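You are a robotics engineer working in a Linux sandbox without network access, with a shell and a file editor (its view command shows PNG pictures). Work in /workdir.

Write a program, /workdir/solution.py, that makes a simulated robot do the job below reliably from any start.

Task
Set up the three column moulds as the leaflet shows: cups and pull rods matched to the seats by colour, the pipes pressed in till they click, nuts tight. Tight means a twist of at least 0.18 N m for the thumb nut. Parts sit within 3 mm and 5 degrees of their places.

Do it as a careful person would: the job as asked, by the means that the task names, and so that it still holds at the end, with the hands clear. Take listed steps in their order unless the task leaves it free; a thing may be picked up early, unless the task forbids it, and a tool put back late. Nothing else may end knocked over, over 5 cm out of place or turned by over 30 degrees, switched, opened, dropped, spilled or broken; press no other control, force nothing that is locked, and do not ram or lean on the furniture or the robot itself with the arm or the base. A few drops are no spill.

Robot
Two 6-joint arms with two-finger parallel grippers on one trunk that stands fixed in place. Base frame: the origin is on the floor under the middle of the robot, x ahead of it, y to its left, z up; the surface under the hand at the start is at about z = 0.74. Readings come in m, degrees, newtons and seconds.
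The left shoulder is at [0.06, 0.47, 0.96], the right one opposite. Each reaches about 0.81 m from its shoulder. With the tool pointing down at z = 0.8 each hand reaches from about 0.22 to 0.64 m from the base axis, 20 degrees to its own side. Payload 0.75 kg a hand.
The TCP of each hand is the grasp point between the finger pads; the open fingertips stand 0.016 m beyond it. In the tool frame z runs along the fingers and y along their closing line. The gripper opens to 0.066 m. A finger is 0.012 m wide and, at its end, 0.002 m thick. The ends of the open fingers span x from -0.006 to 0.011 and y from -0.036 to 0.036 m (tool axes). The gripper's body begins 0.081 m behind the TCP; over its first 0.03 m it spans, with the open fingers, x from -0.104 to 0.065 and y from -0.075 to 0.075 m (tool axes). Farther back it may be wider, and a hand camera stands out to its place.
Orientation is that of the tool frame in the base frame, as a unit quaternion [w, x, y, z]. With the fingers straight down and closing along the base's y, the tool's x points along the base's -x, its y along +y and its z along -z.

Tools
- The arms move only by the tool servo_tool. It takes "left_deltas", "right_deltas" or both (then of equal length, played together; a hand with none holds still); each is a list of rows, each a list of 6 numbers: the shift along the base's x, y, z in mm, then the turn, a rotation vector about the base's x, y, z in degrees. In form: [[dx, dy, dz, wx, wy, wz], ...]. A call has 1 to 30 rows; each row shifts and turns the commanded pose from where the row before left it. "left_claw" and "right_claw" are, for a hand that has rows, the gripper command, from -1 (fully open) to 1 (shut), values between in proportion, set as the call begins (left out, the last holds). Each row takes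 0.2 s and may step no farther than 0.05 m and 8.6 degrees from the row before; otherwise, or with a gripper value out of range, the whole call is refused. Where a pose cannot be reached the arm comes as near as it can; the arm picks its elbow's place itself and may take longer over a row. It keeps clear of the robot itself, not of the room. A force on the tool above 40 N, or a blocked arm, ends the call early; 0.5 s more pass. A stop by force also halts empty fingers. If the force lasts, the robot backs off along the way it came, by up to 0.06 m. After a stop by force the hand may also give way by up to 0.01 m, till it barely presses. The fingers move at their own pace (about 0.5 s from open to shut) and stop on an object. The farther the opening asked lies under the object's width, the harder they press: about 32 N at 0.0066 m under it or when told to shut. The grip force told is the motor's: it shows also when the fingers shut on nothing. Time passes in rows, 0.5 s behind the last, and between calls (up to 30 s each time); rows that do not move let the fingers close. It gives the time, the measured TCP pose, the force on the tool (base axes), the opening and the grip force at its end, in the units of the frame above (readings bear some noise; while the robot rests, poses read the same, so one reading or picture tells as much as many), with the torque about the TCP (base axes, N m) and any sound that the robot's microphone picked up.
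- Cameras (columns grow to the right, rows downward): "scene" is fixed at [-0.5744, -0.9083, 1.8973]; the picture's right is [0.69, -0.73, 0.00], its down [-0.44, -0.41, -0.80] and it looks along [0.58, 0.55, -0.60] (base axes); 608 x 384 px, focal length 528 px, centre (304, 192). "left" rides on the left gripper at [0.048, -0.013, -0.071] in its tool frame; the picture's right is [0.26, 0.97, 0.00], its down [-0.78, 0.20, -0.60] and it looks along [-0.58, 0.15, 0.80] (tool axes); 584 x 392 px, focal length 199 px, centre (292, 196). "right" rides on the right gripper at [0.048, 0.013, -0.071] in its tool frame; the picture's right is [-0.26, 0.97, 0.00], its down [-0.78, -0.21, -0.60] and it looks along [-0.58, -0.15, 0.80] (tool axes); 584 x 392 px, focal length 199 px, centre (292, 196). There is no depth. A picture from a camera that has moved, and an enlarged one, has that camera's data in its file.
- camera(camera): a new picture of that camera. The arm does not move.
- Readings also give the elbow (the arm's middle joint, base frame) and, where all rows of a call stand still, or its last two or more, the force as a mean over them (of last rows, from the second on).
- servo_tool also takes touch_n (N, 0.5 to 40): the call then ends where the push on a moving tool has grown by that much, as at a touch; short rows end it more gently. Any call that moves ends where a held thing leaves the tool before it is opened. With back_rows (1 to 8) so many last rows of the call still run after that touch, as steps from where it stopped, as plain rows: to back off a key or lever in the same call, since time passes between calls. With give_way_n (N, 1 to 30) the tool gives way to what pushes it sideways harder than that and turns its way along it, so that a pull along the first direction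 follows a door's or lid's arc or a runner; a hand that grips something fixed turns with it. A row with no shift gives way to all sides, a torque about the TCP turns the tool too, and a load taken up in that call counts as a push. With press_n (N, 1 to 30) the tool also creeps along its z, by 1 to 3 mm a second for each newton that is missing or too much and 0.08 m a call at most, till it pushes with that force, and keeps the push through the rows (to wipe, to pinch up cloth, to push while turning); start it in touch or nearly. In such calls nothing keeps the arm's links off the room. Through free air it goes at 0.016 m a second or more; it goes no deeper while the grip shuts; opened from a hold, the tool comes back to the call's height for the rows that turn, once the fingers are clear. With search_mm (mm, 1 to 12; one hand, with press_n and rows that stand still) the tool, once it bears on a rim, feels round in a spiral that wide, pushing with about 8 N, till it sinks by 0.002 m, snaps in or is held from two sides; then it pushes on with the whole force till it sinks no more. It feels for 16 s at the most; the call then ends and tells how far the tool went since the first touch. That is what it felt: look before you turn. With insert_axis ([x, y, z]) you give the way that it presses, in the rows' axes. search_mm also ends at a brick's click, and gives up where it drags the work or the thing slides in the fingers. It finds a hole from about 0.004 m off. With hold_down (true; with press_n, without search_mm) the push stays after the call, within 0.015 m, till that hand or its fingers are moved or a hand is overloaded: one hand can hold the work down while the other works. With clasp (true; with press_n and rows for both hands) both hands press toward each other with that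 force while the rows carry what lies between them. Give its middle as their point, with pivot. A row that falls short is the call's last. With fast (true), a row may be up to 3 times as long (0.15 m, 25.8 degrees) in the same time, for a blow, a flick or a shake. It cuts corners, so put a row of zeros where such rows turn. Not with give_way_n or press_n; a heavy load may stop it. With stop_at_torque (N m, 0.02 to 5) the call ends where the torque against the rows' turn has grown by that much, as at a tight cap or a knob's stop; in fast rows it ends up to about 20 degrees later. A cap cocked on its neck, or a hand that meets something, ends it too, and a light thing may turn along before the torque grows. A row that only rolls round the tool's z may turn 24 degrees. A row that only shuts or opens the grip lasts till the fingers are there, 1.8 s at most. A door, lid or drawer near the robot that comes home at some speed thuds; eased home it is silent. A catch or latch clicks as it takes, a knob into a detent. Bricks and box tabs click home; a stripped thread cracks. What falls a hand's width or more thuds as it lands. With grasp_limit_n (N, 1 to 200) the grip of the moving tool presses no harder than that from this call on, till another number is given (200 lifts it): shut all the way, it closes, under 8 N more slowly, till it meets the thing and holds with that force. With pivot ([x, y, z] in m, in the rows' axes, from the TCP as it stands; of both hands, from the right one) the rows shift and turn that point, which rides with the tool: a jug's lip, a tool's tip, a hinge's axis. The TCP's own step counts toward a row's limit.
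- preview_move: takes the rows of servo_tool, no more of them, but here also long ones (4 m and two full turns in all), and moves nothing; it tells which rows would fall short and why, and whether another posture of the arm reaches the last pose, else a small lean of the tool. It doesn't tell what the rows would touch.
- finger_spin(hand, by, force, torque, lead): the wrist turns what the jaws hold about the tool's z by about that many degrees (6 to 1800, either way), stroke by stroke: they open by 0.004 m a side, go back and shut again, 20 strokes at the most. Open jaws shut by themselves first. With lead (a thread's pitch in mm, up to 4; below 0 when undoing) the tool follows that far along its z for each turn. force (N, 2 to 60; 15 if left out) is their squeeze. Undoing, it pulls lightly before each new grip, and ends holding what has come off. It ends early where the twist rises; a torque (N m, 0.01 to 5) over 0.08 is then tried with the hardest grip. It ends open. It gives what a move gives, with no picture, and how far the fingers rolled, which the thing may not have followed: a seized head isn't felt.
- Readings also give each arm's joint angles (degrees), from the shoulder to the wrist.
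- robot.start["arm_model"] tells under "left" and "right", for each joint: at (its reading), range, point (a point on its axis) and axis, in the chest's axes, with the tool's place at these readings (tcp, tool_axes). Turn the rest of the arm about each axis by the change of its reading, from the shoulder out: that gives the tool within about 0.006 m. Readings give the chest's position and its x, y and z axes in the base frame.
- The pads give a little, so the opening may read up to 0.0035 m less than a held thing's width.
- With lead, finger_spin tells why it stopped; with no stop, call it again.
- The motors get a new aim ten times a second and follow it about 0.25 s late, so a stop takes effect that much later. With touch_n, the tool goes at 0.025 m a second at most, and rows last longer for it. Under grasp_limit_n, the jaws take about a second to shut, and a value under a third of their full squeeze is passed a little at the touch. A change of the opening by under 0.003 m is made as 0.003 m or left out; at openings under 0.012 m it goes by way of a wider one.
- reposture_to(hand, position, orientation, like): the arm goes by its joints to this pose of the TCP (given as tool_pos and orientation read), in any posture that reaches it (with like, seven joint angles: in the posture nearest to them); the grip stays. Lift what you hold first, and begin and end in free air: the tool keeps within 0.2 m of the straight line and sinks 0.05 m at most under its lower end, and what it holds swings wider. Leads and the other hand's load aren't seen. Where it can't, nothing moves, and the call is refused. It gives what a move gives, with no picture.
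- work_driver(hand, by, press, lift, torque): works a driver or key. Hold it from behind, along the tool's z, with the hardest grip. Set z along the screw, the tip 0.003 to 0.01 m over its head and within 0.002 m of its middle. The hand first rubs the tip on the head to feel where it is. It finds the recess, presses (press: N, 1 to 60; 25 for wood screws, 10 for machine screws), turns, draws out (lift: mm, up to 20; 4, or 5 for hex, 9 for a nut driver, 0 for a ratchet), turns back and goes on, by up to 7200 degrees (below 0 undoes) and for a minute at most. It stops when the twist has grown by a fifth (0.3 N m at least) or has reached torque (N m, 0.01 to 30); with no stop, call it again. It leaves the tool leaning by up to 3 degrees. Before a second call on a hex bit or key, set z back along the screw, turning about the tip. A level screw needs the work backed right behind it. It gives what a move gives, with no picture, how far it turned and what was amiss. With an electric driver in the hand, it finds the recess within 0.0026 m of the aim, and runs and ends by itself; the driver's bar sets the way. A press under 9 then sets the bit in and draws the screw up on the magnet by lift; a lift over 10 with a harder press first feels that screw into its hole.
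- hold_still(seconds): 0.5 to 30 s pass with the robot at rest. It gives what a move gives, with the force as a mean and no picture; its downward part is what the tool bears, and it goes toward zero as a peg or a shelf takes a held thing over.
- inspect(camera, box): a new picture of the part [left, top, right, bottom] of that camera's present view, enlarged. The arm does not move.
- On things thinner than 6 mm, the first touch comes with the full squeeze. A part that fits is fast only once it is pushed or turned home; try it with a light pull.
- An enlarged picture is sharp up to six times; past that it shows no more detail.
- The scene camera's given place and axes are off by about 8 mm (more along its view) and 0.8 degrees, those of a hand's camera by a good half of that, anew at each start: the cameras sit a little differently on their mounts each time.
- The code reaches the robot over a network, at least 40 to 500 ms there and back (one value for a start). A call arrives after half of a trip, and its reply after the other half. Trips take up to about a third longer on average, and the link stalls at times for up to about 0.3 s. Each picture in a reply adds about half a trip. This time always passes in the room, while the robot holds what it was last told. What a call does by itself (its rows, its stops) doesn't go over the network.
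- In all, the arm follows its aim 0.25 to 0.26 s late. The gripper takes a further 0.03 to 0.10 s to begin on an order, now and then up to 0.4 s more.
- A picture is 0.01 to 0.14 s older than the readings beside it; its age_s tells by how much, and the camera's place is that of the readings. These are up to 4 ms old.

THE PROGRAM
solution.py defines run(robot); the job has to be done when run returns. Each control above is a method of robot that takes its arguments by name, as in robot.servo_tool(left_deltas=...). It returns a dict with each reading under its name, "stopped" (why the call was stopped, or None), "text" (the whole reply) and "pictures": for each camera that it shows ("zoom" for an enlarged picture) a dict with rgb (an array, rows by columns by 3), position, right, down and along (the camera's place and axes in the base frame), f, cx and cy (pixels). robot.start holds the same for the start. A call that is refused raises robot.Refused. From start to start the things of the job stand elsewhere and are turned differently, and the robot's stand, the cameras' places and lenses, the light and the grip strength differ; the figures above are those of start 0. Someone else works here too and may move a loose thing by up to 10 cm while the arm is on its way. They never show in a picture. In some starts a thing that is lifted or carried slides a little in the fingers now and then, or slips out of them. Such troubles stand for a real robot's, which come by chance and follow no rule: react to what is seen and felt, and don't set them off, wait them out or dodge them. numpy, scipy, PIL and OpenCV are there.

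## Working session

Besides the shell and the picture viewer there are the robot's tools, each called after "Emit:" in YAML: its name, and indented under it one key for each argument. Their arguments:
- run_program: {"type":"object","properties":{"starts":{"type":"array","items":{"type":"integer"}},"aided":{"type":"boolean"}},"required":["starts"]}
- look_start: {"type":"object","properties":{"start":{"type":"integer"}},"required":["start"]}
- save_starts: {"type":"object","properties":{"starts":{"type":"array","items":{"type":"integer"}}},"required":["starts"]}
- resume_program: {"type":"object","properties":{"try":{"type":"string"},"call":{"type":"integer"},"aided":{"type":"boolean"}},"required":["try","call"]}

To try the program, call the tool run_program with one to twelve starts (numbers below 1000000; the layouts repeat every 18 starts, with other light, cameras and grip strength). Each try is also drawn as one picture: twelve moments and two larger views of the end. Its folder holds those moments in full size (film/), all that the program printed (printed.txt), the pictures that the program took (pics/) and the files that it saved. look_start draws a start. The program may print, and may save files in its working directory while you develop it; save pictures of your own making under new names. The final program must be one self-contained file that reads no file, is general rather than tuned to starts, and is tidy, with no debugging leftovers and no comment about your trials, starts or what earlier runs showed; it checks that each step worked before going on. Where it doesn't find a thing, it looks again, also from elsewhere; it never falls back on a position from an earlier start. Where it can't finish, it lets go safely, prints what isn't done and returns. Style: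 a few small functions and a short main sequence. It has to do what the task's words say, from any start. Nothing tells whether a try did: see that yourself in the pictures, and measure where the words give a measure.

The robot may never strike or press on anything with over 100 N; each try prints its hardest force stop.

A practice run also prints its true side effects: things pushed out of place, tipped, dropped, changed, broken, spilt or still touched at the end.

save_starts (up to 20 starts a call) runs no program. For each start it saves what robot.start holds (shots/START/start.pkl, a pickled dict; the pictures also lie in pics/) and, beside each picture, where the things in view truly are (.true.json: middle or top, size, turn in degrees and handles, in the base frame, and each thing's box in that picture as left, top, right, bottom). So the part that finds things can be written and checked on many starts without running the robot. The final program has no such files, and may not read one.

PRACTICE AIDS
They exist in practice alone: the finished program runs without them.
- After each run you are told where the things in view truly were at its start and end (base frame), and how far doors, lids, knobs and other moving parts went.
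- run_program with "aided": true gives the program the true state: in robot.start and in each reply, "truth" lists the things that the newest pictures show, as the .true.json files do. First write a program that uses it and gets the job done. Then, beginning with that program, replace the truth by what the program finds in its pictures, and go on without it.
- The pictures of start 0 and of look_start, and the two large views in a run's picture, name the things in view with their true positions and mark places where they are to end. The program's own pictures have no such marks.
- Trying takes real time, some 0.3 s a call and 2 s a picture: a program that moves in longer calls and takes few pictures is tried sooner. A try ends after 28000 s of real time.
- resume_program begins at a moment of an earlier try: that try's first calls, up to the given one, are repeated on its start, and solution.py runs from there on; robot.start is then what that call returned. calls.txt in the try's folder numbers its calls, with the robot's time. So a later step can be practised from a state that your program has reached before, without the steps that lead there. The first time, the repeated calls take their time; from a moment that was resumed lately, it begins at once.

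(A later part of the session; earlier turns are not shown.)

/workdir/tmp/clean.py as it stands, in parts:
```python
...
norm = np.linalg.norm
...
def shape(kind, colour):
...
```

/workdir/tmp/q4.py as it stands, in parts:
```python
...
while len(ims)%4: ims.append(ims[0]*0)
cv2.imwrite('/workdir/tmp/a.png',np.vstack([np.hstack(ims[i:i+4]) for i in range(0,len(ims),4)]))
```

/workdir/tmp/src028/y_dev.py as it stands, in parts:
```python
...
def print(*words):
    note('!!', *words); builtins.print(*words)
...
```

Emit:
run_program:
  starts: [101,102,103,104,105,106,107,108,109,110,111,112]
  aided: false

```text
start 101: the program ran to its end; ended at 1779 s after 906 calls; force stops 0; side effects: none; picture: runs/028_start101/film.png
truly, at the start (base frame, m): column mould base middle [0.519, -0.118, 0.803], turned -95.0 degrees; pink base cup middle [0.388, -0.066, 0.756], turned -105.0 degrees; pink pull rod middle [0.561, -0.422, 0.833], turned 92.0 degrees; pouring collar middle [0.363, 0.115, 0.761], turned 92.0 degrees; yellow base cup middle [0.388, -0.141, 0.756], turned 174.0 degrees; yellow pull rod middle [0.341, -0.427, 0.833], turned 92.0 degrees; pouring collar middle [0.455, 0.117, 0.761], turned 92.0 degrees; blue base cup middle [0.369, 0.004, 0.756], turned 90.0 degrees; blue pull rod middle [0.464, -0.435, 0.833], turned -177.0 degrees; pouring collar middle [0.546, 0.12, 0.761], turned 92.0 degrees; wooden brace middle [0.449, -0.347, 0.749], turned -178.0 degrees; mould pipe middle [0.36, 0.197, 0.804], turned 92.0 degrees; mould pipe middle [0.428, 0.216, 0.804], turned -145.0 degrees; mould pipe middle [0.544, 0.202, 0.804], turned 92.0 degrees; thumb nut middle [0.308, -0.197, 0.751], turned 82.0 degrees; thumb nut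 middle [0.393, -0.228, 0.753], turned 90.0 degrees
truly, at the end (base frame, m): column mould base middle [0.532, -0.119, 0.803], turned -100.0 degrees; pink base cup middle [0.549, -0.047, 0.776], turned 169.0 degrees; pink pull rod middle [0.548, -0.047, 0.857], turned -113.0 degrees; pouring collar middle [0.523, -0.19, 0.895], turned 66.0 degrees; yellow base cup middle [0.536, -0.119, 0.776], turned -151.0 degrees; yellow pull rod middle [0.535, -0.119, 0.857], turned -40.0 degrees; pouring collar middle [0.535, -0.119, 0.895], turned 36.0 degrees; blue base cup middle [0.523, -0.189, 0.776], turned -29.0 degrees; blue pull rod middle [0.523, -0.189, 0.857], turned -127.0 degrees; pouring collar middle [0.548, -0.047, 0.895], turned 155.0 degrees; wooden brace middle [0.536, -0.119, 0.85], turned -100.0 degrees; mould pipe middle [0.536, -0.119, 0.828], turned 35.0 degrees; mould pipe middle [0.548, -0.047, 0.828], turned 53.0 degrees; mould pipe middle [0.523, -0.189, 0.828], turned 47.0 degrees; thumb nut middle [0.56, 0.016, 0.864], turned 69.0 degrees; thumb nut middle [0.51, -0.254, 0.864], turned 30.0 degrees
The three moulds are set up.

start 102: the program ran to its end; ended at 2173 s after 1042 calls; force stops 0; side effects: none; picture: runs/028_start102/film.png
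truly, at the start (base frame, m): column mould base middle [0.505, -0.107, 0.803], turned -91.0 degrees; pink base cup middle [0.369, -0.076, 0.756], turned 90.0 degrees; pink pull rod middle [0.607, -0.427, 0.833], turned 88.0 degrees; pouring collar middle [0.367, 0.127, 0.761], turned 90.0 degrees; yellow base cup middle [0.369, -0.156, 0.756], turned 90.0 degrees; yellow pull rod middle [0.387, -0.42, 0.833], turned 88.0 degrees; pouring collar middle [0.459, 0.127, 0.761], turned 90.0 degrees; blue base cup middle [0.369, 0.004, 0.756], turned 90.0 degrees; blue pull rod middle [0.497, -0.424, 0.833], turned 88.0 degrees; pouring collar middle [0.551, 0.126, 0.761], turned 90.0 degrees; wooden brace middle [0.5, -0.346, 0.749], turned 178.0 degrees; mould pipe middle [0.367, 0.209, 0.804], turned 90.0 degrees; mould pipe middle [0.467, 0.223, 0.766], turned 99.0 degrees; mould pipe middle [0.551, 0.208, 0.804], turned 90.0 degrees; thumb nut middle [0.292, -0.238, 0.749], turned 174.0 degrees; thumb nut middle [0.393, -0.228, 0.753], turned 90.0 degrees
truly, at the end (base frame, m): column mould base middle [0.51, -0.109, 0.803], turned -95.0 degrees; pink base cup middle [0.519, -0.038, 0.776], turned -155.0 degrees; pink pull rod middle [0.519, -0.039, 0.857], turned 173.0 degrees; pouring collar middle [0.507, -0.18, 0.895], turned 56.0 degrees; yellow base cup middle [0.513, -0.109, 0.776], turned -72.0 degrees; yellow pull rod middle [0.512, -0.108, 0.857], turned -81.0 degrees; pouring collar middle [0.512, -0.108, 0.895], turned 115.0 degrees; blue base cup middle [0.507, -0.181, 0.776], turned -20.0 degrees; blue pull rod middle [0.507, -0.18, 0.857], turned 114.0 degrees; pouring collar middle [0.52, -0.038, 0.895], turned 115.0 degrees; wooden brace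 middle [0.514, -0.109, 0.85], turned 85.0 degrees; mould pipe middle [0.513, -0.109, 0.828], turned 74.0 degrees; mould pipe middle [0.519, -0.038, 0.828], turned 113.0 degrees; mould pipe middle [0.507, -0.181, 0.828], turned 41.0 degrees; thumb nut middle [0.524, 0.027, 0.864], turned 163.0 degrees; thumb nut middle [0.501, -0.246, 0.864], turned -54.0 degrees
Trouble: the yellow cup is not where it was
The three moulds are set up.

start 103: the program ran to its end; ended at 2185 s after 1030 calls; force stops 0; side effects: none; picture: runs/028_start103/film.png
truly, at the start (base frame, m): column mould base middle [0.457, -0.046, 0.803], turned -88.0 degrees; pink base cup middle [0.319, -0.026, 0.756], turned 90.0 degrees; pink pull rod middle [0.539, -0.388, 0.833], turned 86.0 degrees; pouring collar middle [0.335, 0.181, 0.761], turned 92.0 degrees; yellow base cup middle [0.329, -0.091, 0.756], turned -88.0 degrees; yellow pull rod middle [0.32, -0.373, 0.833], turned 86.0 degrees; pouring collar middle [0.435, 0.197, 0.761], turned 166.0 degrees; blue base cup middle [0.319, 0.054, 0.756], turned 90.0 degrees; blue pull rod middle [0.429, -0.381, 0.833], turned 86.0 degrees; pouring collar middle [0.519, 0.189, 0.761], turned 92.0 degrees; wooden brace middle [0.435, -0.303, 0.749], turned 176.0 degrees; mould pipe middle [0.332, 0.263, 0.804], turned 92.0 degrees; mould pipe middle [0.424, 0.267, 0.804], turned 92.0 degrees; mould pipe middle [0.516, 0.27, 0.804], turned 92.0 degrees; thumb nut middle [0.29, -0.151, 0.753], turned 176.0 degrees; thumb nut middle [0.343, -0.178, 0.753], turned 90.0 degrees
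truly, at the end (base frame, m): column mould base middle [0.451, -0.046, 0.803], turned -89.0 degrees; pink base cup middle [0.453, 0.026, 0.776], turned -164.0 degrees; pink pull rod middle [0.454, 0.026, 0.857], turned -123.0 degrees; pouring collar middle [0.455, -0.117, 0.895], turned 33.0 degrees; yellow base cup middle [0.454, -0.045, 0.776], turned -40.0 degrees; yellow pull rod middle [0.455, -0.045, 0.857], turned 131.0 degrees; pouring collar middle [0.454, 0.025, 0.895], turned -59.0 degrees; blue base cup middle [0.455, -0.117, 0.776], turned -1.0 degrees; blue pull rod middle [0.455, -0.116, 0.857], turned 147.0 degrees; pouring collar middle [0.455, -0.045, 0.895], turned 65.0 degrees; wooden brace middle [0.455, -0.045, 0.85], turned 91.0 degrees; mould pipe middle [0.453, 0.026, 0.828], turned 53.0 degrees; mould pipe middle [0.454, -0.045, 0.828], turned -56.0 degrees; mould pipe middle [0.455, -0.117, 0.828], turned 16.0 degrees; thumb nut middle [0.452, 0.091, 0.864], turned 177.0 degrees; thumb nut middle [0.456, -0.183, 0.864], turned 41.0 degrees
Trouble: the pipe does not go in
Trouble: the nut is not where it was
The three moulds are set up.

start 104: the program ran to its end; ended at 1977 s after 976 calls; force stops 0; side effects: none; picture: runs/028_start104/film.png
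truly, at the start (base frame, m): column mould base middle [0.529, -0.111, 0.803], turned -92.0 degrees; pink base cup middle [0.382, -0.08, 0.756], turned 106.0 degrees; pink pull rod middle [0.612, -0.427, 0.833], turned 88.0 degrees; pouring collar middle [0.394, 0.131, 0.761], turned 92.0 degrees; yellow base cup middle [0.369, -0.156, 0.756], turned 90.0 degrees; yellow pull rod middle [0.392, -0.42, 0.833], turned 88.0 degrees; pouring collar middle [0.495, 0.136, 0.761], turned -150.0 degrees; blue base cup middle [0.369, 0.004, 0.756], turned 90.0 degrees; blue pull rod middle [0.474, -0.432, 0.833], turned 147.0 degrees; pouring collar middle [0.578, 0.139, 0.761], turned 92.0 degrees; wooden brace middle [0.505, -0.346, 0.749], turned 178.0 degrees; mould pipe middle [0.39, 0.213, 0.804], turned 92.0 degrees; mould pipe middle [0.482, 0.217, 0.804], turned 92.0 degrees; mould pipe middle [0.574, 0.221, 0.804], turned 92.0 degrees; thumb nut middle [0.295, -0.238, 0.749], turned 118.0 degrees; thumb nut middle [0.393, -0.228, 0.753], turned 90.0 degrees
truly, at the end (base frame, m): column mould base middle [0.533, -0.109, 0.803], turned -93.0 degrees; pink base cup middle [0.54, -0.036, 0.776], turned -139.0 degrees; pink pull rod middle [0.54, -0.036, 0.857], turned 70.0 degrees; pouring collar middle [0.532, -0.18, 0.895], turned 91.0 degrees; yellow base cup middle [0.536, -0.108, 0.776], turned 22.0 degrees; yellow pull rod middle [0.537, -0.108, 0.857], turned -35.0 degrees; pouring collar middle [0.536, -0.108, 0.895], turned 177.0 degrees; blue base cup middle [0.532, -0.18, 0.776], turned -24.0 degrees; blue pull rod middle [0.532, -0.179, 0.857], turned 144.0 degrees; pouring collar middle [0.54, -0.036, 0.895], turned 135.0 degrees; wooden brace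 middle [0.536, -0.108, 0.85], turned 87.0 degrees; mould pipe middle [0.54, -0.036, 0.828], turned -120.0 degrees; mould pipe middle [0.532, -0.18, 0.828], turned 45.0 degrees; mould pipe middle [0.536, -0.108, 0.828], turned 42.0 degrees; thumb nut middle [0.529, -0.246, 0.864], turned 82.0 degrees; thumb nut middle [0.542, 0.028, 0.864], turned 22.0 degrees
The three moulds are set up.

start 105: the program ran to its end; ended at 1893 s after 967 calls; force stops 0; side effects: none; picture: runs/028_start105/film.png
truly, at the start (base frame, m): column mould base middle [0.501, -0.102, 0.803], turned -89.0 degrees; pink base cup middle [0.369, -0.076, 0.756], turned 90.0 degrees; pink pull rod middle [0.596, -0.423, 0.833], turned 91.0 degrees; pouring collar middle [0.392, 0.148, 0.761], turned 84.0 degrees; yellow base cup middle [0.369, -0.156, 0.756], turned 90.0 degrees; yellow pull rod middle [0.376, -0.426, 0.833], turned 91.0 degrees; pouring collar middle [0.482, 0.149, 0.761], turned 4.0 degrees; blue base cup middle [0.369, 0.004, 0.756], turned 90.0 degrees; blue pull rod middle [0.441, -0.432, 0.833], turned 136.0 degrees; pouring collar middle [0.575, 0.13, 0.761], turned 84.0 degrees; wooden brace middle [0.485, -0.346, 0.749], turned -179.0 degrees; mould pipe middle [0.4, 0.23, 0.804], turned 84.0 degrees; mould pipe middle [0.492, 0.221, 0.804], turned 84.0 degrees; mould pipe middle [0.584, 0.212, 0.804], turned 84.0 degrees; thumb nut middle [0.289, -0.222, 0.749], turned -163.0 degrees; thumb nut middle [0.393, -0.228, 0.753], turned 90.0 degrees
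truly, at the end (base frame, m): column mould base middle [0.502, -0.103, 0.803], turned -92.0 degrees; pink base cup middle [0.508, -0.031, 0.776], turned -155.0 degrees; pink pull rod middle [0.507, -0.031, 0.857], turned 147.0 degrees; pouring collar middle [0.503, -0.174, 0.895], turned 24.0 degrees; yellow base cup middle [0.505, -0.102, 0.776], turned 118.0 degrees; yellow pull rod middle [0.505, -0.102, 0.857], turned -105.0 degrees; pouring collar middle [0.505, -0.101, 0.895], turned 28.0 degrees; blue base cup middle [0.503, -0.174, 0.776], turned -15.0 degrees; blue pull rod middle [0.503, -0.173, 0.857], turned 167.0 degrees; pouring collar middle [0.508, -0.032, 0.895], turned 100.0 degrees; wooden brace middle [0.506, -0.102, 0.85], turned 88.0 degrees; mould pipe middle [0.505, -0.102, 0.828], turned 51.0 degrees; mould pipe middle [0.508, -0.031, 0.828], turned 173.0 degrees; mould pipe middle [0.503, -0.174, 0.828], turned 58.0 degrees; thumb nut middle [0.51, 0.034, 0.864], turned -142.0 degrees; thumb nut middle [0.5, -0.24, 0.864], turned -50.0 degrees
The three moulds are set up.

start 106: the program ran to its end; ended at 1621 s after 827 calls; force stops 0; side effects: none; picture: runs/028_start106/film.png
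truly, at the start (base frame, m): column mould base middle [0.499, 0.054, 0.803], turned -87.0 degrees; pink base cup middle [0.369, 0.074, 0.756], turned 90.0 degrees; pink pull rod middle [0.607, -0.269, 0.833], turned 92.0 degrees; pouring collar middle [0.391, 0.278, 0.761], turned 95.0 degrees; yellow base cup middle [0.369, -0.006, 0.756], turned 90.0 degrees; yellow pull rod middle [0.387, -0.276, 0.833], turned 92.0 degrees; pouring collar middle [0.482, 0.286, 0.761], turned 95.0 degrees; blue base cup middle [0.369, 0.154, 0.756], turned 90.0 degrees; blue pull rod middle [0.544, -0.275, 0.833], turned 19.0 degrees; pouring collar middle [0.574, 0.293, 0.761], turned 95.0 degrees; wooden brace middle [0.494, -0.194, 0.749], turned -178.0 degrees; mould pipe middle [0.384, 0.36, 0.804], turned 95.0 degrees; mould pipe middle [0.476, 0.367, 0.804], turned 95.0 degrees; mould pipe middle [0.567, 0.375, 0.804], turned 95.0 degrees; thumb nut middle [0.294, -0.086, 0.749], turned 57.0 degrees; thumb nut middle [0.393, -0.078, 0.753], turned 90.0 degrees
truly, at the end (base frame, m): column mould base middle [0.488, 0.053, 0.803], turned -90.0 degrees; pink base cup middle [0.492, 0.125, 0.776], turned 180.0 degrees; pink pull rod middle [0.493, 0.124, 0.857], turned 153.0 degrees; pouring collar middle [0.49, -0.02, 0.895], turned 4.0 degrees; yellow base cup middle [0.491, 0.053, 0.776], turned 107.0 degrees; yellow pull rod middle [0.49, 0.053, 0.857], turned -118.0 degrees; pouring collar middle [0.49, 0.053, 0.895], turned -176.0 degrees; blue base cup middle [0.49, -0.02, 0.776], turned -134.0 degrees; blue pull rod middle [0.489, -0.019, 0.857], turned 79.0 degrees; pouring collar middle [0.492, 0.125, 0.895], turned 65.0 degrees; wooden brace middle [0.491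, 0.054, 0.85], turned -90.0 degrees; mould pipe middle [0.492, 0.125, 0.828], turned 65.0 degrees; mould pipe middle [0.49, -0.02, 0.828], turned -145.0 degrees; mould pipe middle [0.491, 0.053, 0.828], turned 51.0 degrees; thumb nut middle [0.491, 0.19, 0.864], turned 41.0 degrees; thumb nut middle [0.491, -0.084, 0.864], turned 69.0 degrees
Trouble: the nut is not where it was
The three moulds are set up.

start 107: the program ran to its end; ended at 2346 s after 998 calls; force stops 0; side effects: none; picture: runs/028_start107/film.png
truly, at the start (base frame, m): column mould base middle [0.524, -0.115, 0.803], turned -94.0 degrees; pink base cup middle [0.369, -0.076, 0.756], turned 90.0 degrees; pink pull rod middle [0.552, -0.426, 0.833], turned 91.0 degrees; pouring collar middle [0.393, 0.137, 0.761], turned 92.0 degrees; yellow base cup middle [0.369, -0.156, 0.756], turned 90.0 degrees; yellow pull rod middle [0.332, -0.431, 0.833], turned 91.0 degrees; pouring collar middle [0.477, 0.117, 0.761], turned 38.0 degrees; blue base cup middle [0.369, 0.004, 0.756], turned 90.0 degrees; blue pull rod middle [0.469, -0.422, 0.833], turned 65.0 degrees; pouring collar middle [0.577, 0.143, 0.761], turned 92.0 degrees; wooden brace middle [0.44, -0.35, 0.749], turned -179.0 degrees; mould pipe middle [0.391, 0.218, 0.804], turned 92.0 degrees; mould pipe middle [0.483, 0.222, 0.804], turned 92.0 degrees; mould pipe middle [0.575, 0.225, 0.804], turned 92.0 degrees; thumb nut middle [0.301, -0.188, 0.749], turned -34.0 degrees; thumb nut middle [0.393, -0.228, 0.753], turned 90.0 degrees
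truly, at the end (base frame, m): column mould base middle [0.54, -0.122, 0.803], turned -105.0 degrees; pink base cup middle [0.562, -0.054, 0.776], turned -169.0 degrees; pink pull rod middle [0.562, -0.053, 0.857], turned 18.0 degrees; pouring collar middle [0.526, -0.193, 0.895], turned 32.0 degrees; yellow base cup middle [0.543, -0.123, 0.776], turned 33.0 degrees; yellow pull rod middle [0.542, -0.122, 0.857], turned -42.0 degrees; pouring collar middle [0.543, -0.122, 0.895], turned 51.0 degrees; blue base cup middle [0.525, -0.193, 0.776], turned -32.0 degrees; blue pull rod middle [0.526, -0.192, 0.857], turned 80.0 degrees; pouring collar middle [0.561, -0.054, 0.895], turned 152.0 degrees; wooden brace middle [0.543, -0.124, 0.85], turned -105.0 degrees; mould pipe middle [0.561, -0.054, 0.828], turned -135.0 degrees; mould pipe middle [0.525, -0.193, 0.828], turned 16.0 degrees; mould pipe middle [0.543, -0.123, 0.828], turned 36.0 degrees; thumb nut middle [0.577, 0.01, 0.864], turned 19.0 degrees; thumb nut middle [0.508, -0.256, 0.864], turned 27.0 degrees
Trouble: the nut is not where it was
Trouble: the collar cannot be made out in the fingers
The three moulds are set up.

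start 108: the program ran to its end; ended at 1773 s after 863 calls; force stops 0; side effects: none; picture: runs/028_start108/film.png
truly, at the start (base frame, m): column mould base middle [0.478, -0.044, 0.803], turned -90.0 degrees; pink base cup middle [0.319, -0.026, 0.756], turned 90.0 degrees; pink pull rod middle [0.511, -0.381, 0.833], turned 89.0 degrees; pouring collar middle [0.322, 0.187, 0.761], turned 91.0 degrees; yellow base cup middle [0.309, -0.115, 0.756], turned 19.0 degrees; yellow pull rod middle [0.291, -0.378, 0.833], turned 89.0 degrees; pouring collar middle [0.418, 0.175, 0.761], turned -98.0 degrees; blue base cup middle [0.319, 0.054, 0.756], turned 90.0 degrees; blue pull rod middle [0.444, -0.371, 0.833], turned 26.0 degrees; pouring collar middle [0.506, 0.19, 0.761], turned 91.0 degrees; wooden brace middle [0.402, -0.301, 0.749], turned 179.0 degrees; mould pipe middle [0.321, 0.269, 0.804], turned 91.0 degrees; mould pipe middle [0.444, 0.257, 0.766], turned 147.0 degrees; mould pipe middle [0.505, 0.272, 0.804], turned 91.0 degrees; thumb nut middle [0.295, -0.178, 0.753], turned 90.0 degrees; thumb nut middle [0.343, -0.178, 0.753], turned 90.0 degrees
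truly, at the end (base frame, m): column mould base middle [0.482, -0.047, 0.803], turned -89.0 degrees; pink base cup middle [0.485, 0.025, 0.776], turned -179.0 degrees; pink pull rod middle [0.485, 0.025, 0.857], turned -135.0 degrees; pouring collar middle [0.488, -0.118, 0.895], turned 46.0 degrees; yellow base cup middle [0.486, -0.047, 0.776], turned -44.0 degrees; yellow pull rod middle [0.486, -0.046, 0.857], turned -90.0 degrees; pouring collar middle [0.485, 0.025, 0.895], turned 7.0 degrees; blue base cup middle [0.487, -0.119, 0.776], turned -19.0 degrees; blue pull rod middle [0.487, -0.118, 0.857], turned 58.0 degrees; pouring collar middle [0.486, -0.046, 0.895], turned -164.0 degrees; wooden brace middle [0.486, -0.047, 0.85], turned -90.0 degrees; mould pipe middle [0.487, -0.119, 0.828], turned 42.0 degrees; mould pipe middle [0.485, 0.025, 0.828], turned 170.0 degrees; mould pipe middle [0.486, -0.047, 0.828], turned -45.0 degrees; thumb nut middle [0.484, 0.09, 0.864], turned 86.0 degrees; thumb nut middle [0.487, -0.184, 0.864], turned 41.0 degrees
The three moulds are set up.

start 109: the program ran to its end; ended at 2118 s after 962 calls; force stops 0; side effects: none; picture: runs/028_start109/film.png
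truly, at the start (base frame, m): column mould base middle [0.512, -0.115, 0.803], turned -84.0 degrees; pink base cup middle [0.369, -0.076, 0.756], turned 90.0 degrees; pink pull rod middle [0.569, -0.426, 0.833], turned 90.0 degrees; pouring collar middle [0.373, 0.121, 0.761], turned 88.0 degrees; yellow base cup middle [0.369, -0.156, 0.756], turned 90.0 degrees; yellow pull rod middle [0.349, -0.426, 0.833], turned 90.0 degrees; pouring collar middle [0.464, 0.117, 0.761], turned 88.0 degrees; blue base cup middle [0.369, 0.004, 0.756], turned 90.0 degrees; blue pull rod middle [0.459, -0.426, 0.833], turned 90.0 degrees; pouring collar middle [0.556, 0.113, 0.761], turned 88.0 degrees; wooden brace middle [0.459, -0.348, 0.749], turned 180.0 degrees; mould pipe middle [0.376, 0.203, 0.804], turned 88.0 degrees; mould pipe middle [0.441, 0.214, 0.804], turned 159.0 degrees; mould pipe middle [0.56, 0.195, 0.804], turned 88.0 degrees; thumb nut middle [0.308, -0.183, 0.751], turned -11.0 degrees; thumb nut middle [0.393, -0.228, 0.753], turned 90.0 degrees
truly, at the end (base frame, m): column mould base middle [0.507, -0.116, 0.803], turned -85.0 degrees; pink base cup middle [0.505, -0.044, 0.776], turned -154.0 degrees; pink pull rod middle [0.505, -0.043, 0.857], turned 96.0 degrees; pouring collar middle [0.518, -0.187, 0.895], turned 50.0 degrees; yellow base cup middle [0.511, -0.115, 0.776], turned 126.0 degrees; yellow pull rod middle [0.511, -0.114, 0.857], turned -40.0 degrees; pouring collar middle [0.511, -0.115, 0.895], turned 107.0 degrees; blue base cup middle [0.518, -0.187, 0.776], turned -11.0 degrees; blue pull rod middle [0.518, -0.186, 0.857], turned 128.0 degrees; pouring collar middle [0.505, -0.044, 0.895], turned 154.0 degrees; wooden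 brace middle [0.511, -0.115, 0.85], turned 95.0 degrees; mould pipe middle [0.505, -0.044, 0.828], turned -131.0 degrees; mould pipe middle [0.511, -0.115, 0.828], turned 105.0 degrees; mould pipe middle [0.518, -0.187, 0.828], turned 35.0 degrees; thumb nut middle [0.523, -0.252, 0.864], turned -82.0 degrees; thumb nut middle [0.498, 0.021, 0.864], turned 84.0 degrees
The three moulds are set up.

start 110: the program ran to its end; ended at 1863 s after 962 calls; force stops 0; side effects: none; picture: runs/028_start110/film.png
truly, at the start (base frame, m): column mould base middle [0.509, -0.118, 0.803], turned -85.0 degrees; pink base cup middle [0.366, -0.088, 0.756], turned -95.0 degrees; pink pull rod middle [0.587, -0.428, 0.833], turned 88.0 degrees; pouring collar middle [0.392, 0.111, 0.761], turned 95.0 degrees; yellow base cup middle [0.369, -0.156, 0.756], turned 90.0 degrees; yellow pull rod middle [0.367, -0.421, 0.833], turned 88.0 degrees; pouring collar middle [0.476, 0.104, 0.761], turned 153.0 degrees; blue base cup middle [0.369, 0.004, 0.756], turned 90.0 degrees; blue pull rod middle [0.45, -0.431, 0.833], turned -61.0 degrees; pouring collar middle [0.575, 0.128, 0.761], turned 95.0 degrees; wooden brace middle [0.479, -0.347, 0.749], turned 178.0 degrees; mould pipe middle [0.384, 0.192, 0.804], turned 95.0 degrees; mould pipe middle [0.448, 0.211, 0.804], turned 172.0 degrees; mould pipe middle [0.568, 0.209, 0.804], turned 95.0 degrees; thumb nut middle [0.297, -0.204, 0.749], turned -110.0 degrees; thumb nut middle [0.393, -0.228, 0.753], turned 90.0 degrees
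truly, at the end (base frame, m): column mould base middle [0.508, -0.123, 0.803], turned -87.0 degrees; pink base cup middle [0.508, -0.052, 0.776], turned -155.0 degrees; pink pull rod middle [0.509, -0.052, 0.857], turned 30.0 degrees; pouring collar middle [0.516, -0.194, 0.895], turned 69.0 degrees; yellow base cup middle [0.512, -0.123, 0.776], turned 167.0 degrees; yellow pull rod middle [0.512, -0.123, 0.857], turned 76.0 degrees; pouring collar middle [0.512, -0.123, 0.895], turned 137.0 degrees; blue base cup middle [0.515, -0.195, 0.776], turned -11.0 degrees; blue pull rod middle [0.516, -0.194, 0.857], turned -70.0 degrees; pouring collar middle [0.509, -0.052, 0.895], turned 130.0 degrees; wooden brace middle [0.511, -0.122, 0.85], turned 93.0 degrees; mould pipe middle [0.512, -0.123, 0.828], turned 55.0 degrees; mould pipe middle [0.508, -0.052, 0.828], turned -93.0 degrees; mould pipe middle [0.515, -0.195, 0.828], turned 39.0 degrees; thumb nut middle [0.504, 0.013, 0.864], turned 43.0 degrees; thumb nut middle [0.518, -0.26, 0.864], turned -17.0 degrees
The three moulds are set up.

start 111: the program ran to its end; ended at 1897 s after 926 calls; force stops 0; side effects: none; picture: runs/028_start111/film.png
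truly, at the start (base frame, m): column mould base middle [0.523, -0.119, 0.803], turned -84.0 degrees; pink base cup middle [0.35, -0.079, 0.756], turned 104.0 degrees; pink pull rod middle [0.55, -0.429, 0.833], turned 90.0 degrees; pouring collar middle [0.377, 0.127, 0.761], turned 86.0 degrees; yellow base cup middle [0.369, -0.156, 0.756], turned 90.0 degrees; yellow pull rod middle [0.33, -0.428, 0.833], turned 90.0 degrees; pouring collar middle [0.46, 0.101, 0.761], turned 64.0 degrees; blue base cup middle [0.369, 0.004, 0.756], turned 90.0 degrees; blue pull rod middle [0.44, -0.428, 0.833], turned 90.0 degrees; pouring collar middle [0.56, 0.114, 0.761], turned 86.0 degrees; wooden brace middle [0.44, -0.35, 0.749], turned 180.0 degrees; mould pipe middle [0.383, 0.209, 0.804], turned 86.0 degrees; mould pipe middle [0.449, 0.221, 0.804], turned 86.0 degrees; mould pipe middle [0.566, 0.195, 0.804], turned 86.0 degrees; thumb nut middle [0.309, -0.244, 0.751], turned -68.0 degrees; thumb nut middle [0.393, -0.228, 0.753], turned 90.0 degrees
truly, at the end (base frame, m): column mould base middle [0.522, -0.121, 0.803], turned -84.0 degrees; pink base cup middle [0.517, -0.048, 0.776], turned 62.0 degrees; pink pull rod middle [0.516, -0.048, 0.857], turned 35.0 degrees; pouring collar middle [0.533, -0.192, 0.895], turned 106.0 degrees; yellow base cup middle [0.525, -0.12, 0.776], turned 24.0 degrees; yellow pull rod middle [0.525, -0.119, 0.857], turned -10.0 degrees; pouring collar middle [0.526, -0.12, 0.895], turned 25.0 degrees; blue base cup middle [0.532, -0.192, 0.776], turned -8.0 degrees; blue pull rod middle [0.533, -0.191, 0.857], turned 80.0 degrees; pouring collar middle [0.517, -0.048, 0.895], turned 137.0 degrees; wooden brace middle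 [0.525, -0.121, 0.85], turned 96.0 degrees; mould pipe middle [0.525, -0.12, 0.828], turned 46.0 degrees; mould pipe middle [0.517, -0.048, 0.828], turned -166.0 degrees; mould pipe middle [0.532, -0.192, 0.828], turned 32.0 degrees; thumb nut middle [0.511, 0.016, 0.864], turned 90.0 degrees; thumb nut middle [0.538, -0.257, 0.864], turned 1.0 degrees
Trouble: the pink cup is not where it was
The three moulds are set up.

start 112: the program ran to its end; ended at 2245 s after 921 calls; force stops 0; side effects: none; picture: runs/028_start112/film.png
truly, at the start (base frame, m): column mould base middle [0.519, -0.059, 0.803], turned -99.0 degrees; pink base cup middle [0.359, -0.017, 0.756], turned -103.0 degrees; pink pull rod middle [0.599, -0.368, 0.833], turned 90.0 degrees; pouring collar middle [0.377, 0.185, 0.761], turned 87.0 degrees; yellow base cup middle [0.369, -0.106, 0.756], turned 90.0 degrees; yellow pull rod middle [0.379, -0.367, 0.833], turned 90.0 degrees; pouring collar middle [0.468, 0.18, 0.761], turned 87.0 degrees; blue base cup middle [0.369, 0.054, 0.756], turned 90.0 degrees; blue pull rod middle [0.489, -0.368, 0.833], turned 90.0 degrees; pouring collar middle [0.56, 0.175, 0.761], turned 87.0 degrees; wooden brace middle [0.49, -0.29, 0.749], turned 180.0 degrees; mould pipe middle [0.381, 0.266, 0.804], turned 87.0 degrees; mould pipe middle [0.498, 0.268, 0.804], turned -28.0 degrees; mould pipe middle [0.565, 0.257, 0.804], turned 87.0 degrees; thumb nut middle [0.294, -0.113, 0.749], turned 152.0 degrees; thumb nut middle [0.393, -0.178, 0.753], turned 90.0 degrees
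truly, at the end (base frame, m): column mould base middle [0.526, -0.063, 0.803], turned -101.0 degrees; pink base cup middle [0.543, 0.007, 0.776], turned -171.0 degrees; pink pull rod middle [0.544, 0.006, 0.857], turned 19.0 degrees; pouring collar middle [0.517, -0.134, 0.895], turned 48.0 degrees; yellow base cup middle [0.53, -0.064, 0.776], turned -56.0 degrees; yellow pull rod middle [0.531, -0.064, 0.857], turned -64.0 degrees; pouring collar middle [0.531, -0.063, 0.895], turned 1.0 degrees; blue base cup middle [0.517, -0.134, 0.776], turned -14.0 degrees; blue pull rod middle [0.517, -0.133, 0.857], turned 106.0 degrees; pouring collar middle [0.543, 0.007, 0.895], turned 153.0 degrees; wooden brace middle [0.53, -0.063, 0.85], turned 79.0 degrees; mould pipe middle [0.543, 0.007, 0.828], turned -149.0 degrees; mould pipe middle [0.517, -0.134, 0.828], turned -87.0 degrees; mould pipe middle [0.53, -0.064, 0.828], turned 31.0 degrees; thumb nut middle [0.554, 0.071, 0.864], turned 158.0 degrees; thumb nut middle [0.504, -0.198, 0.864], turned -59.0 degrees
The three moulds are set up.
```

```bash
cd /workdir; cmp solution.py tmp/src028/clean.txt && echo same; cmp solution.py runs/028_start101/solution.py && echo same-as-run; ls runs/028_start101 | head; ls runs/028_start101/film | head -20; for s in $(seq 101 112); do echo "$s: $(tr '\n' '|' < runs/028_start$s/printed.txt | cut -c1-250)"; done; head -5 runs/028_start101/calls.txt | cut -c1-250
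```

```text
same
same-as-run
calls.txt
film
film.png
pics
printed.txt
solution.py
00_0s.png
01_62s.png
02_101s.png
03_169s.png
04_277s.png
05_429s.png
06_595s.png
07_819s.png
08_1016s.png
09_1256s.png
10_1472s.png
11_1779s.png
101: The three moulds are set up.|
102: Trouble: the yellow cup is not where it was|The three moulds are set up.|
103: Trouble: the pipe does not go in|Trouble: the nut is not where it was|The three moulds are set up.|
104: The three moulds are set up.|
105: The three moulds are set up.|
106: Trouble: the nut is not where it was|The three moulds are set up.|
107: Trouble: the nut is not where it was|Trouble: the collar cannot be made out in the fingers|The three moulds are set up.|
108: The three moulds are set up.|
109: The three moulds are set up.|
110: The three moulds are set up.|
111: Trouble: the pink cup is not where it was|The three moulds are set up.|
112: The three moulds are set up.|
1 0.1 s camera
2 0.4 s camera
3 3.2 s servo_tool
4 4.6 s servo_tool
5 4.7 s inspect
```

View /workdir/runs/028_start107/film.png

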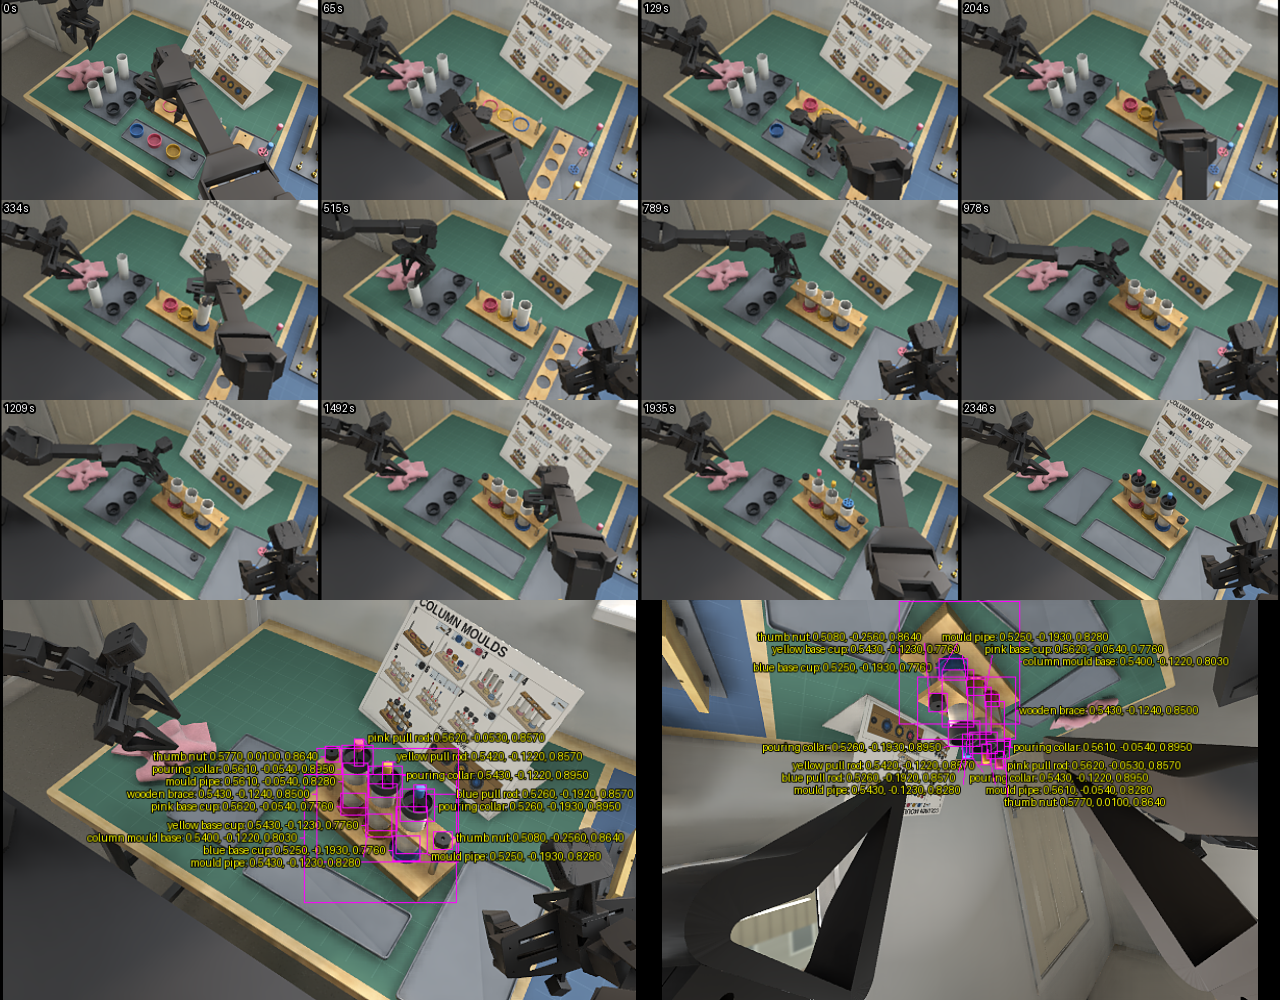

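```bash
cd /workdir; cat > tmp/ends.py <<'E'
import numpy as np
# base x y yaw | cups pink,yellow,blue | rods p,y,b | collars | brace x y yaw | pipes | nuts | base at start   (mm, from the run's reply)
D={
101:"532 -119 -100|549 -47 536 -119 523 -189|548 -47 535 -119 523 -189|523 -190 535 -119 548 -47|536 -119 -100|536 -119 548 -47 523 -189|560 16 510 -254|519 -118 -95",
102:"510 -109 -95|519 -38 513 -109 507 -181|519 -39 512 -108 507 -180|507 -180 512 -108 520 -38|514 -109 85|513 -109 519 -38 507 -181|524 27 501 -246|505 -107 -91",
103:"451 -46 -89|453 26 454 -45 455 -117|454 26 455 -45 455 -116|455 -117 454 25 455 -45|455 -45 91|453 26 454 -45 455 -117|452 91 456 -183|457 -46 -88",
104:"533 -109 -93|540 -36 536 -108 532 -180|540 -36 537 -108 532 -179|532 -180 536 -108 540 -36|536 -108 87|540 -36 532 -180 536 -108|529 -246 542 28|529 -111 -92",
105:"502 -103 -92|508 -31 505 -102 503 -174|507 -31 505 -102 503 -173|503 -174 505 -101 508 -32|506 -102 88|505 -102 508 -31 503 -174|510 34 500 -240|501 -102 -89",
106:"488 53 -90|492 125 491 53 490 -20|493 124 490 53 489 -19|490 -20 490 53 492 125|491 54 -90|492 125 490 -20 491 53|491 190 491 -84|499 54 -87",
107:"540 -122 -105|562 -54 543 -123 525 -193|562 -53 542 -122 526 -192|526 -193 543 -122 561 -54|543 -124 -105|561 -54 525 -193 543 -123|577 10 508 -256|524 -115 -94",
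108:"482 -47 -89|485 25 486 -47 487 -119|485 25 486 -46 487 -118|488 -118 485 25 486 -46|486 -47 -90|487 -119 485 25 486 -47|484 90 487 -184|478 -44 -90",
109:"507 -116 -85|505 -44 511 -115 518 -187|505 -43 511 -114 518 -186|518 -187 511 -115 505 -44|511 -115 95|505 -44 511 -115 518 -187|523 -252 498 21|512 -115 -84",
110:"508 -123 -87|508 -52 512 -123 515 -195|509 -52 512 -123 516 -194|516 -194 512 -123 509 -52|511 -122 93|512 -123 508 -52 515 -195|504 13 518 -260|509 -118 -85",
111:"522 -121 -84|517 -48 525 -120 532 -192|516 -48 525 -119 533 -191|533 -192 526 -120 517 -48|525 -121 96|525 -120 517 -48 532 -192|511 16 538 -257|523 -119 -84",
112:"526 -63 -101|543 7 530 -64 517 -134|544 6 531 -64 517 -133|517 -134 531 -63 543 7|530 -63 79|543 7 517 -134 530 -64|554 71 504 -198|519 -59 -99"}
for s,t in D.items():
    base,cups,rods,cols,brace,pipes,nuts,b0=[np.array(p.split(),float) for p in t.split('|')]
    a=np.radians(base[2]);R=np.array([[np.cos(a),-np.sin(a)],[np.sin(a),np.cos(a)]])
    loc=lambda v:(v.reshape(-1,2)-base[:2])@R
    seats=np.array([[-72,3],[0,3],[72,3]]);srt=lambda L:L[np.argsort(L[:,0])];n=lambda d:np.linalg.norm(d,axis=1).max()
    print(s,'cups %.1f rods %.1f pipes %.1f collars %.1f brace %.1f/%d deg nuts %.1f | base moved %.0f mm %.0f deg'%(n(loc(cups)-seats),n(loc(rods)-seats),n(srt(loc(pipes))-seats),n(srt(loc(cols))-seats),n(loc(brace[:2])-[0,3]),abs((brace[2]-base[2]+90)%180-90),n(srt(loc(nuts))-[[-137,3],[137,3]]),np.linalg.norm(base[:2]-b0[:2]),abs(base[2]-b0[2])))
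E
python3 tmp/ends.py
echo "twist readings of the logged batch (same tightening code): last three before each stop"
for s in 54 55 57 58 59 60 61 63 64 70; do echo -n "$s: "; grep -E '^(turned|tight at)' runs/027_start$s/log.txt | awk '/^turned/{a=b;b=c;c=$5} /^tight/{printf "[%s %s %s] ",a,b,c}'; echo; done
python3 - <<'E'
import cv2,numpy as np,glob
ims=[]
for s in range(101,113):
    im=cv2.imread(sorted(glob.glob(f'/workdir/runs/028_start{s}/film/11_*.png'))[0]); h,w=im.shape[:2]
    im=cv2.resize(im,(480,300)); cv2.putText(im,str(s),(5,290),0,.7,(0,255,255),2); ims.append(im)
cv2.imwrite('/workdir/tmp/a.png',np.vstack([np.hstack(ims[i:i+4]) for i in (0,4,8)]))
E
```

```text
101 cups 2.2 rods 1.7 pipes 1.7 collars 1.7 brace 1.2/0 deg nuts 1.4 | base moved 13 mm 5 deg
102 cups 0.5 rods 1.6 pipes 0.5 collars 1.6 brace 1.0/0 deg nuts 1.0 | base moved 5 mm 4 deg
103 cups 1.0 rods 2.0 pipes 1.0 collars 1.6 brace 1.4/0 deg nuts 0.4 | base moved 6 mm 1 deg
104 cups 1.3 rods 2.1 pipes 1.3 collars 1.3 brace 1.2/0 deg nuts 1.2 | base moved 4 mm 1 deg
105 cups 1.2 rods 2.1 pipes 1.2 collars 2.1 brace 1.5/0 deg nuts 0.3 | base moved 1 mm 3 deg
106 cups 1.4 rods 2.2 pipes 1.4 collars 1.4 brace 1.0/0 deg nuts 0.0 | base moved 11 mm 3 deg
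107 cups 1.0 rods 1.8 pipes 1.0 collars 1.9 brace 1.2/0 deg nuts 1.4 | base moved 17 mm 11 deg
108 cups 1.3 rods 1.4 pipes 1.3 collars 2.0 brace 1.0/1 deg nuts 1.4 | base moved 5 mm 1 deg
109 cups 1.8 rods 2.3 pipes 1.8 collars 1.8 brace 1.3/0 deg nuts 1.1 | base moved 5 mm 1 deg
110 cups 1.3 rods 2.1 pipes 1.3 collars 2.1 brace 0.8/0 deg nuts 1.0 | base moved 5 mm 2 deg
111 cups 1.2 rods 1.8 pipes 1.2 collars 1.2 brace 0.3/0 deg nuts 1.3 | base moved 2 mm 0 deg
112 cups 1.8 rods 2.2 pipes 1.8 collars 2.1 brace 1.2/0 deg nuts 1.2 | base moved 8 mm 2 deg
twist readings of the logged batch (same tightening code): last three before each stop
54: [-0.3 -0.31 -0.52] [-0.31 -0.39 -0.5] 
55: [-0.17 -0.22 -0.36] [-0.32 -0.42 -0.51] 
57: [-0.2 -0.21 -0.49] [-0.3 -0.4 -0.53] 
58: [-0.09 -0.25 -0.38] [-0.31 -0.43 -0.52] 
59: [-0.32 -0.42 -0.5] [-0.25 -0.31 -0.47] 
60: [-0.25 -0.34 -0.45] [-0.27 -0.44 -0.53] 
61: [-0.23 -0.26 -0.41] [-0.26 -0.43 -0.55] 
63: [-0.11 -0.16 -0.29] [-0.3 -0.38 -0.52] 
64: [-0.17 -0.29 -0.36] [-0.19 -0.29 -0.45] 
70: [-0.28 -0.4 -0.53] [-0.18 -0.25 -0.48] 
```

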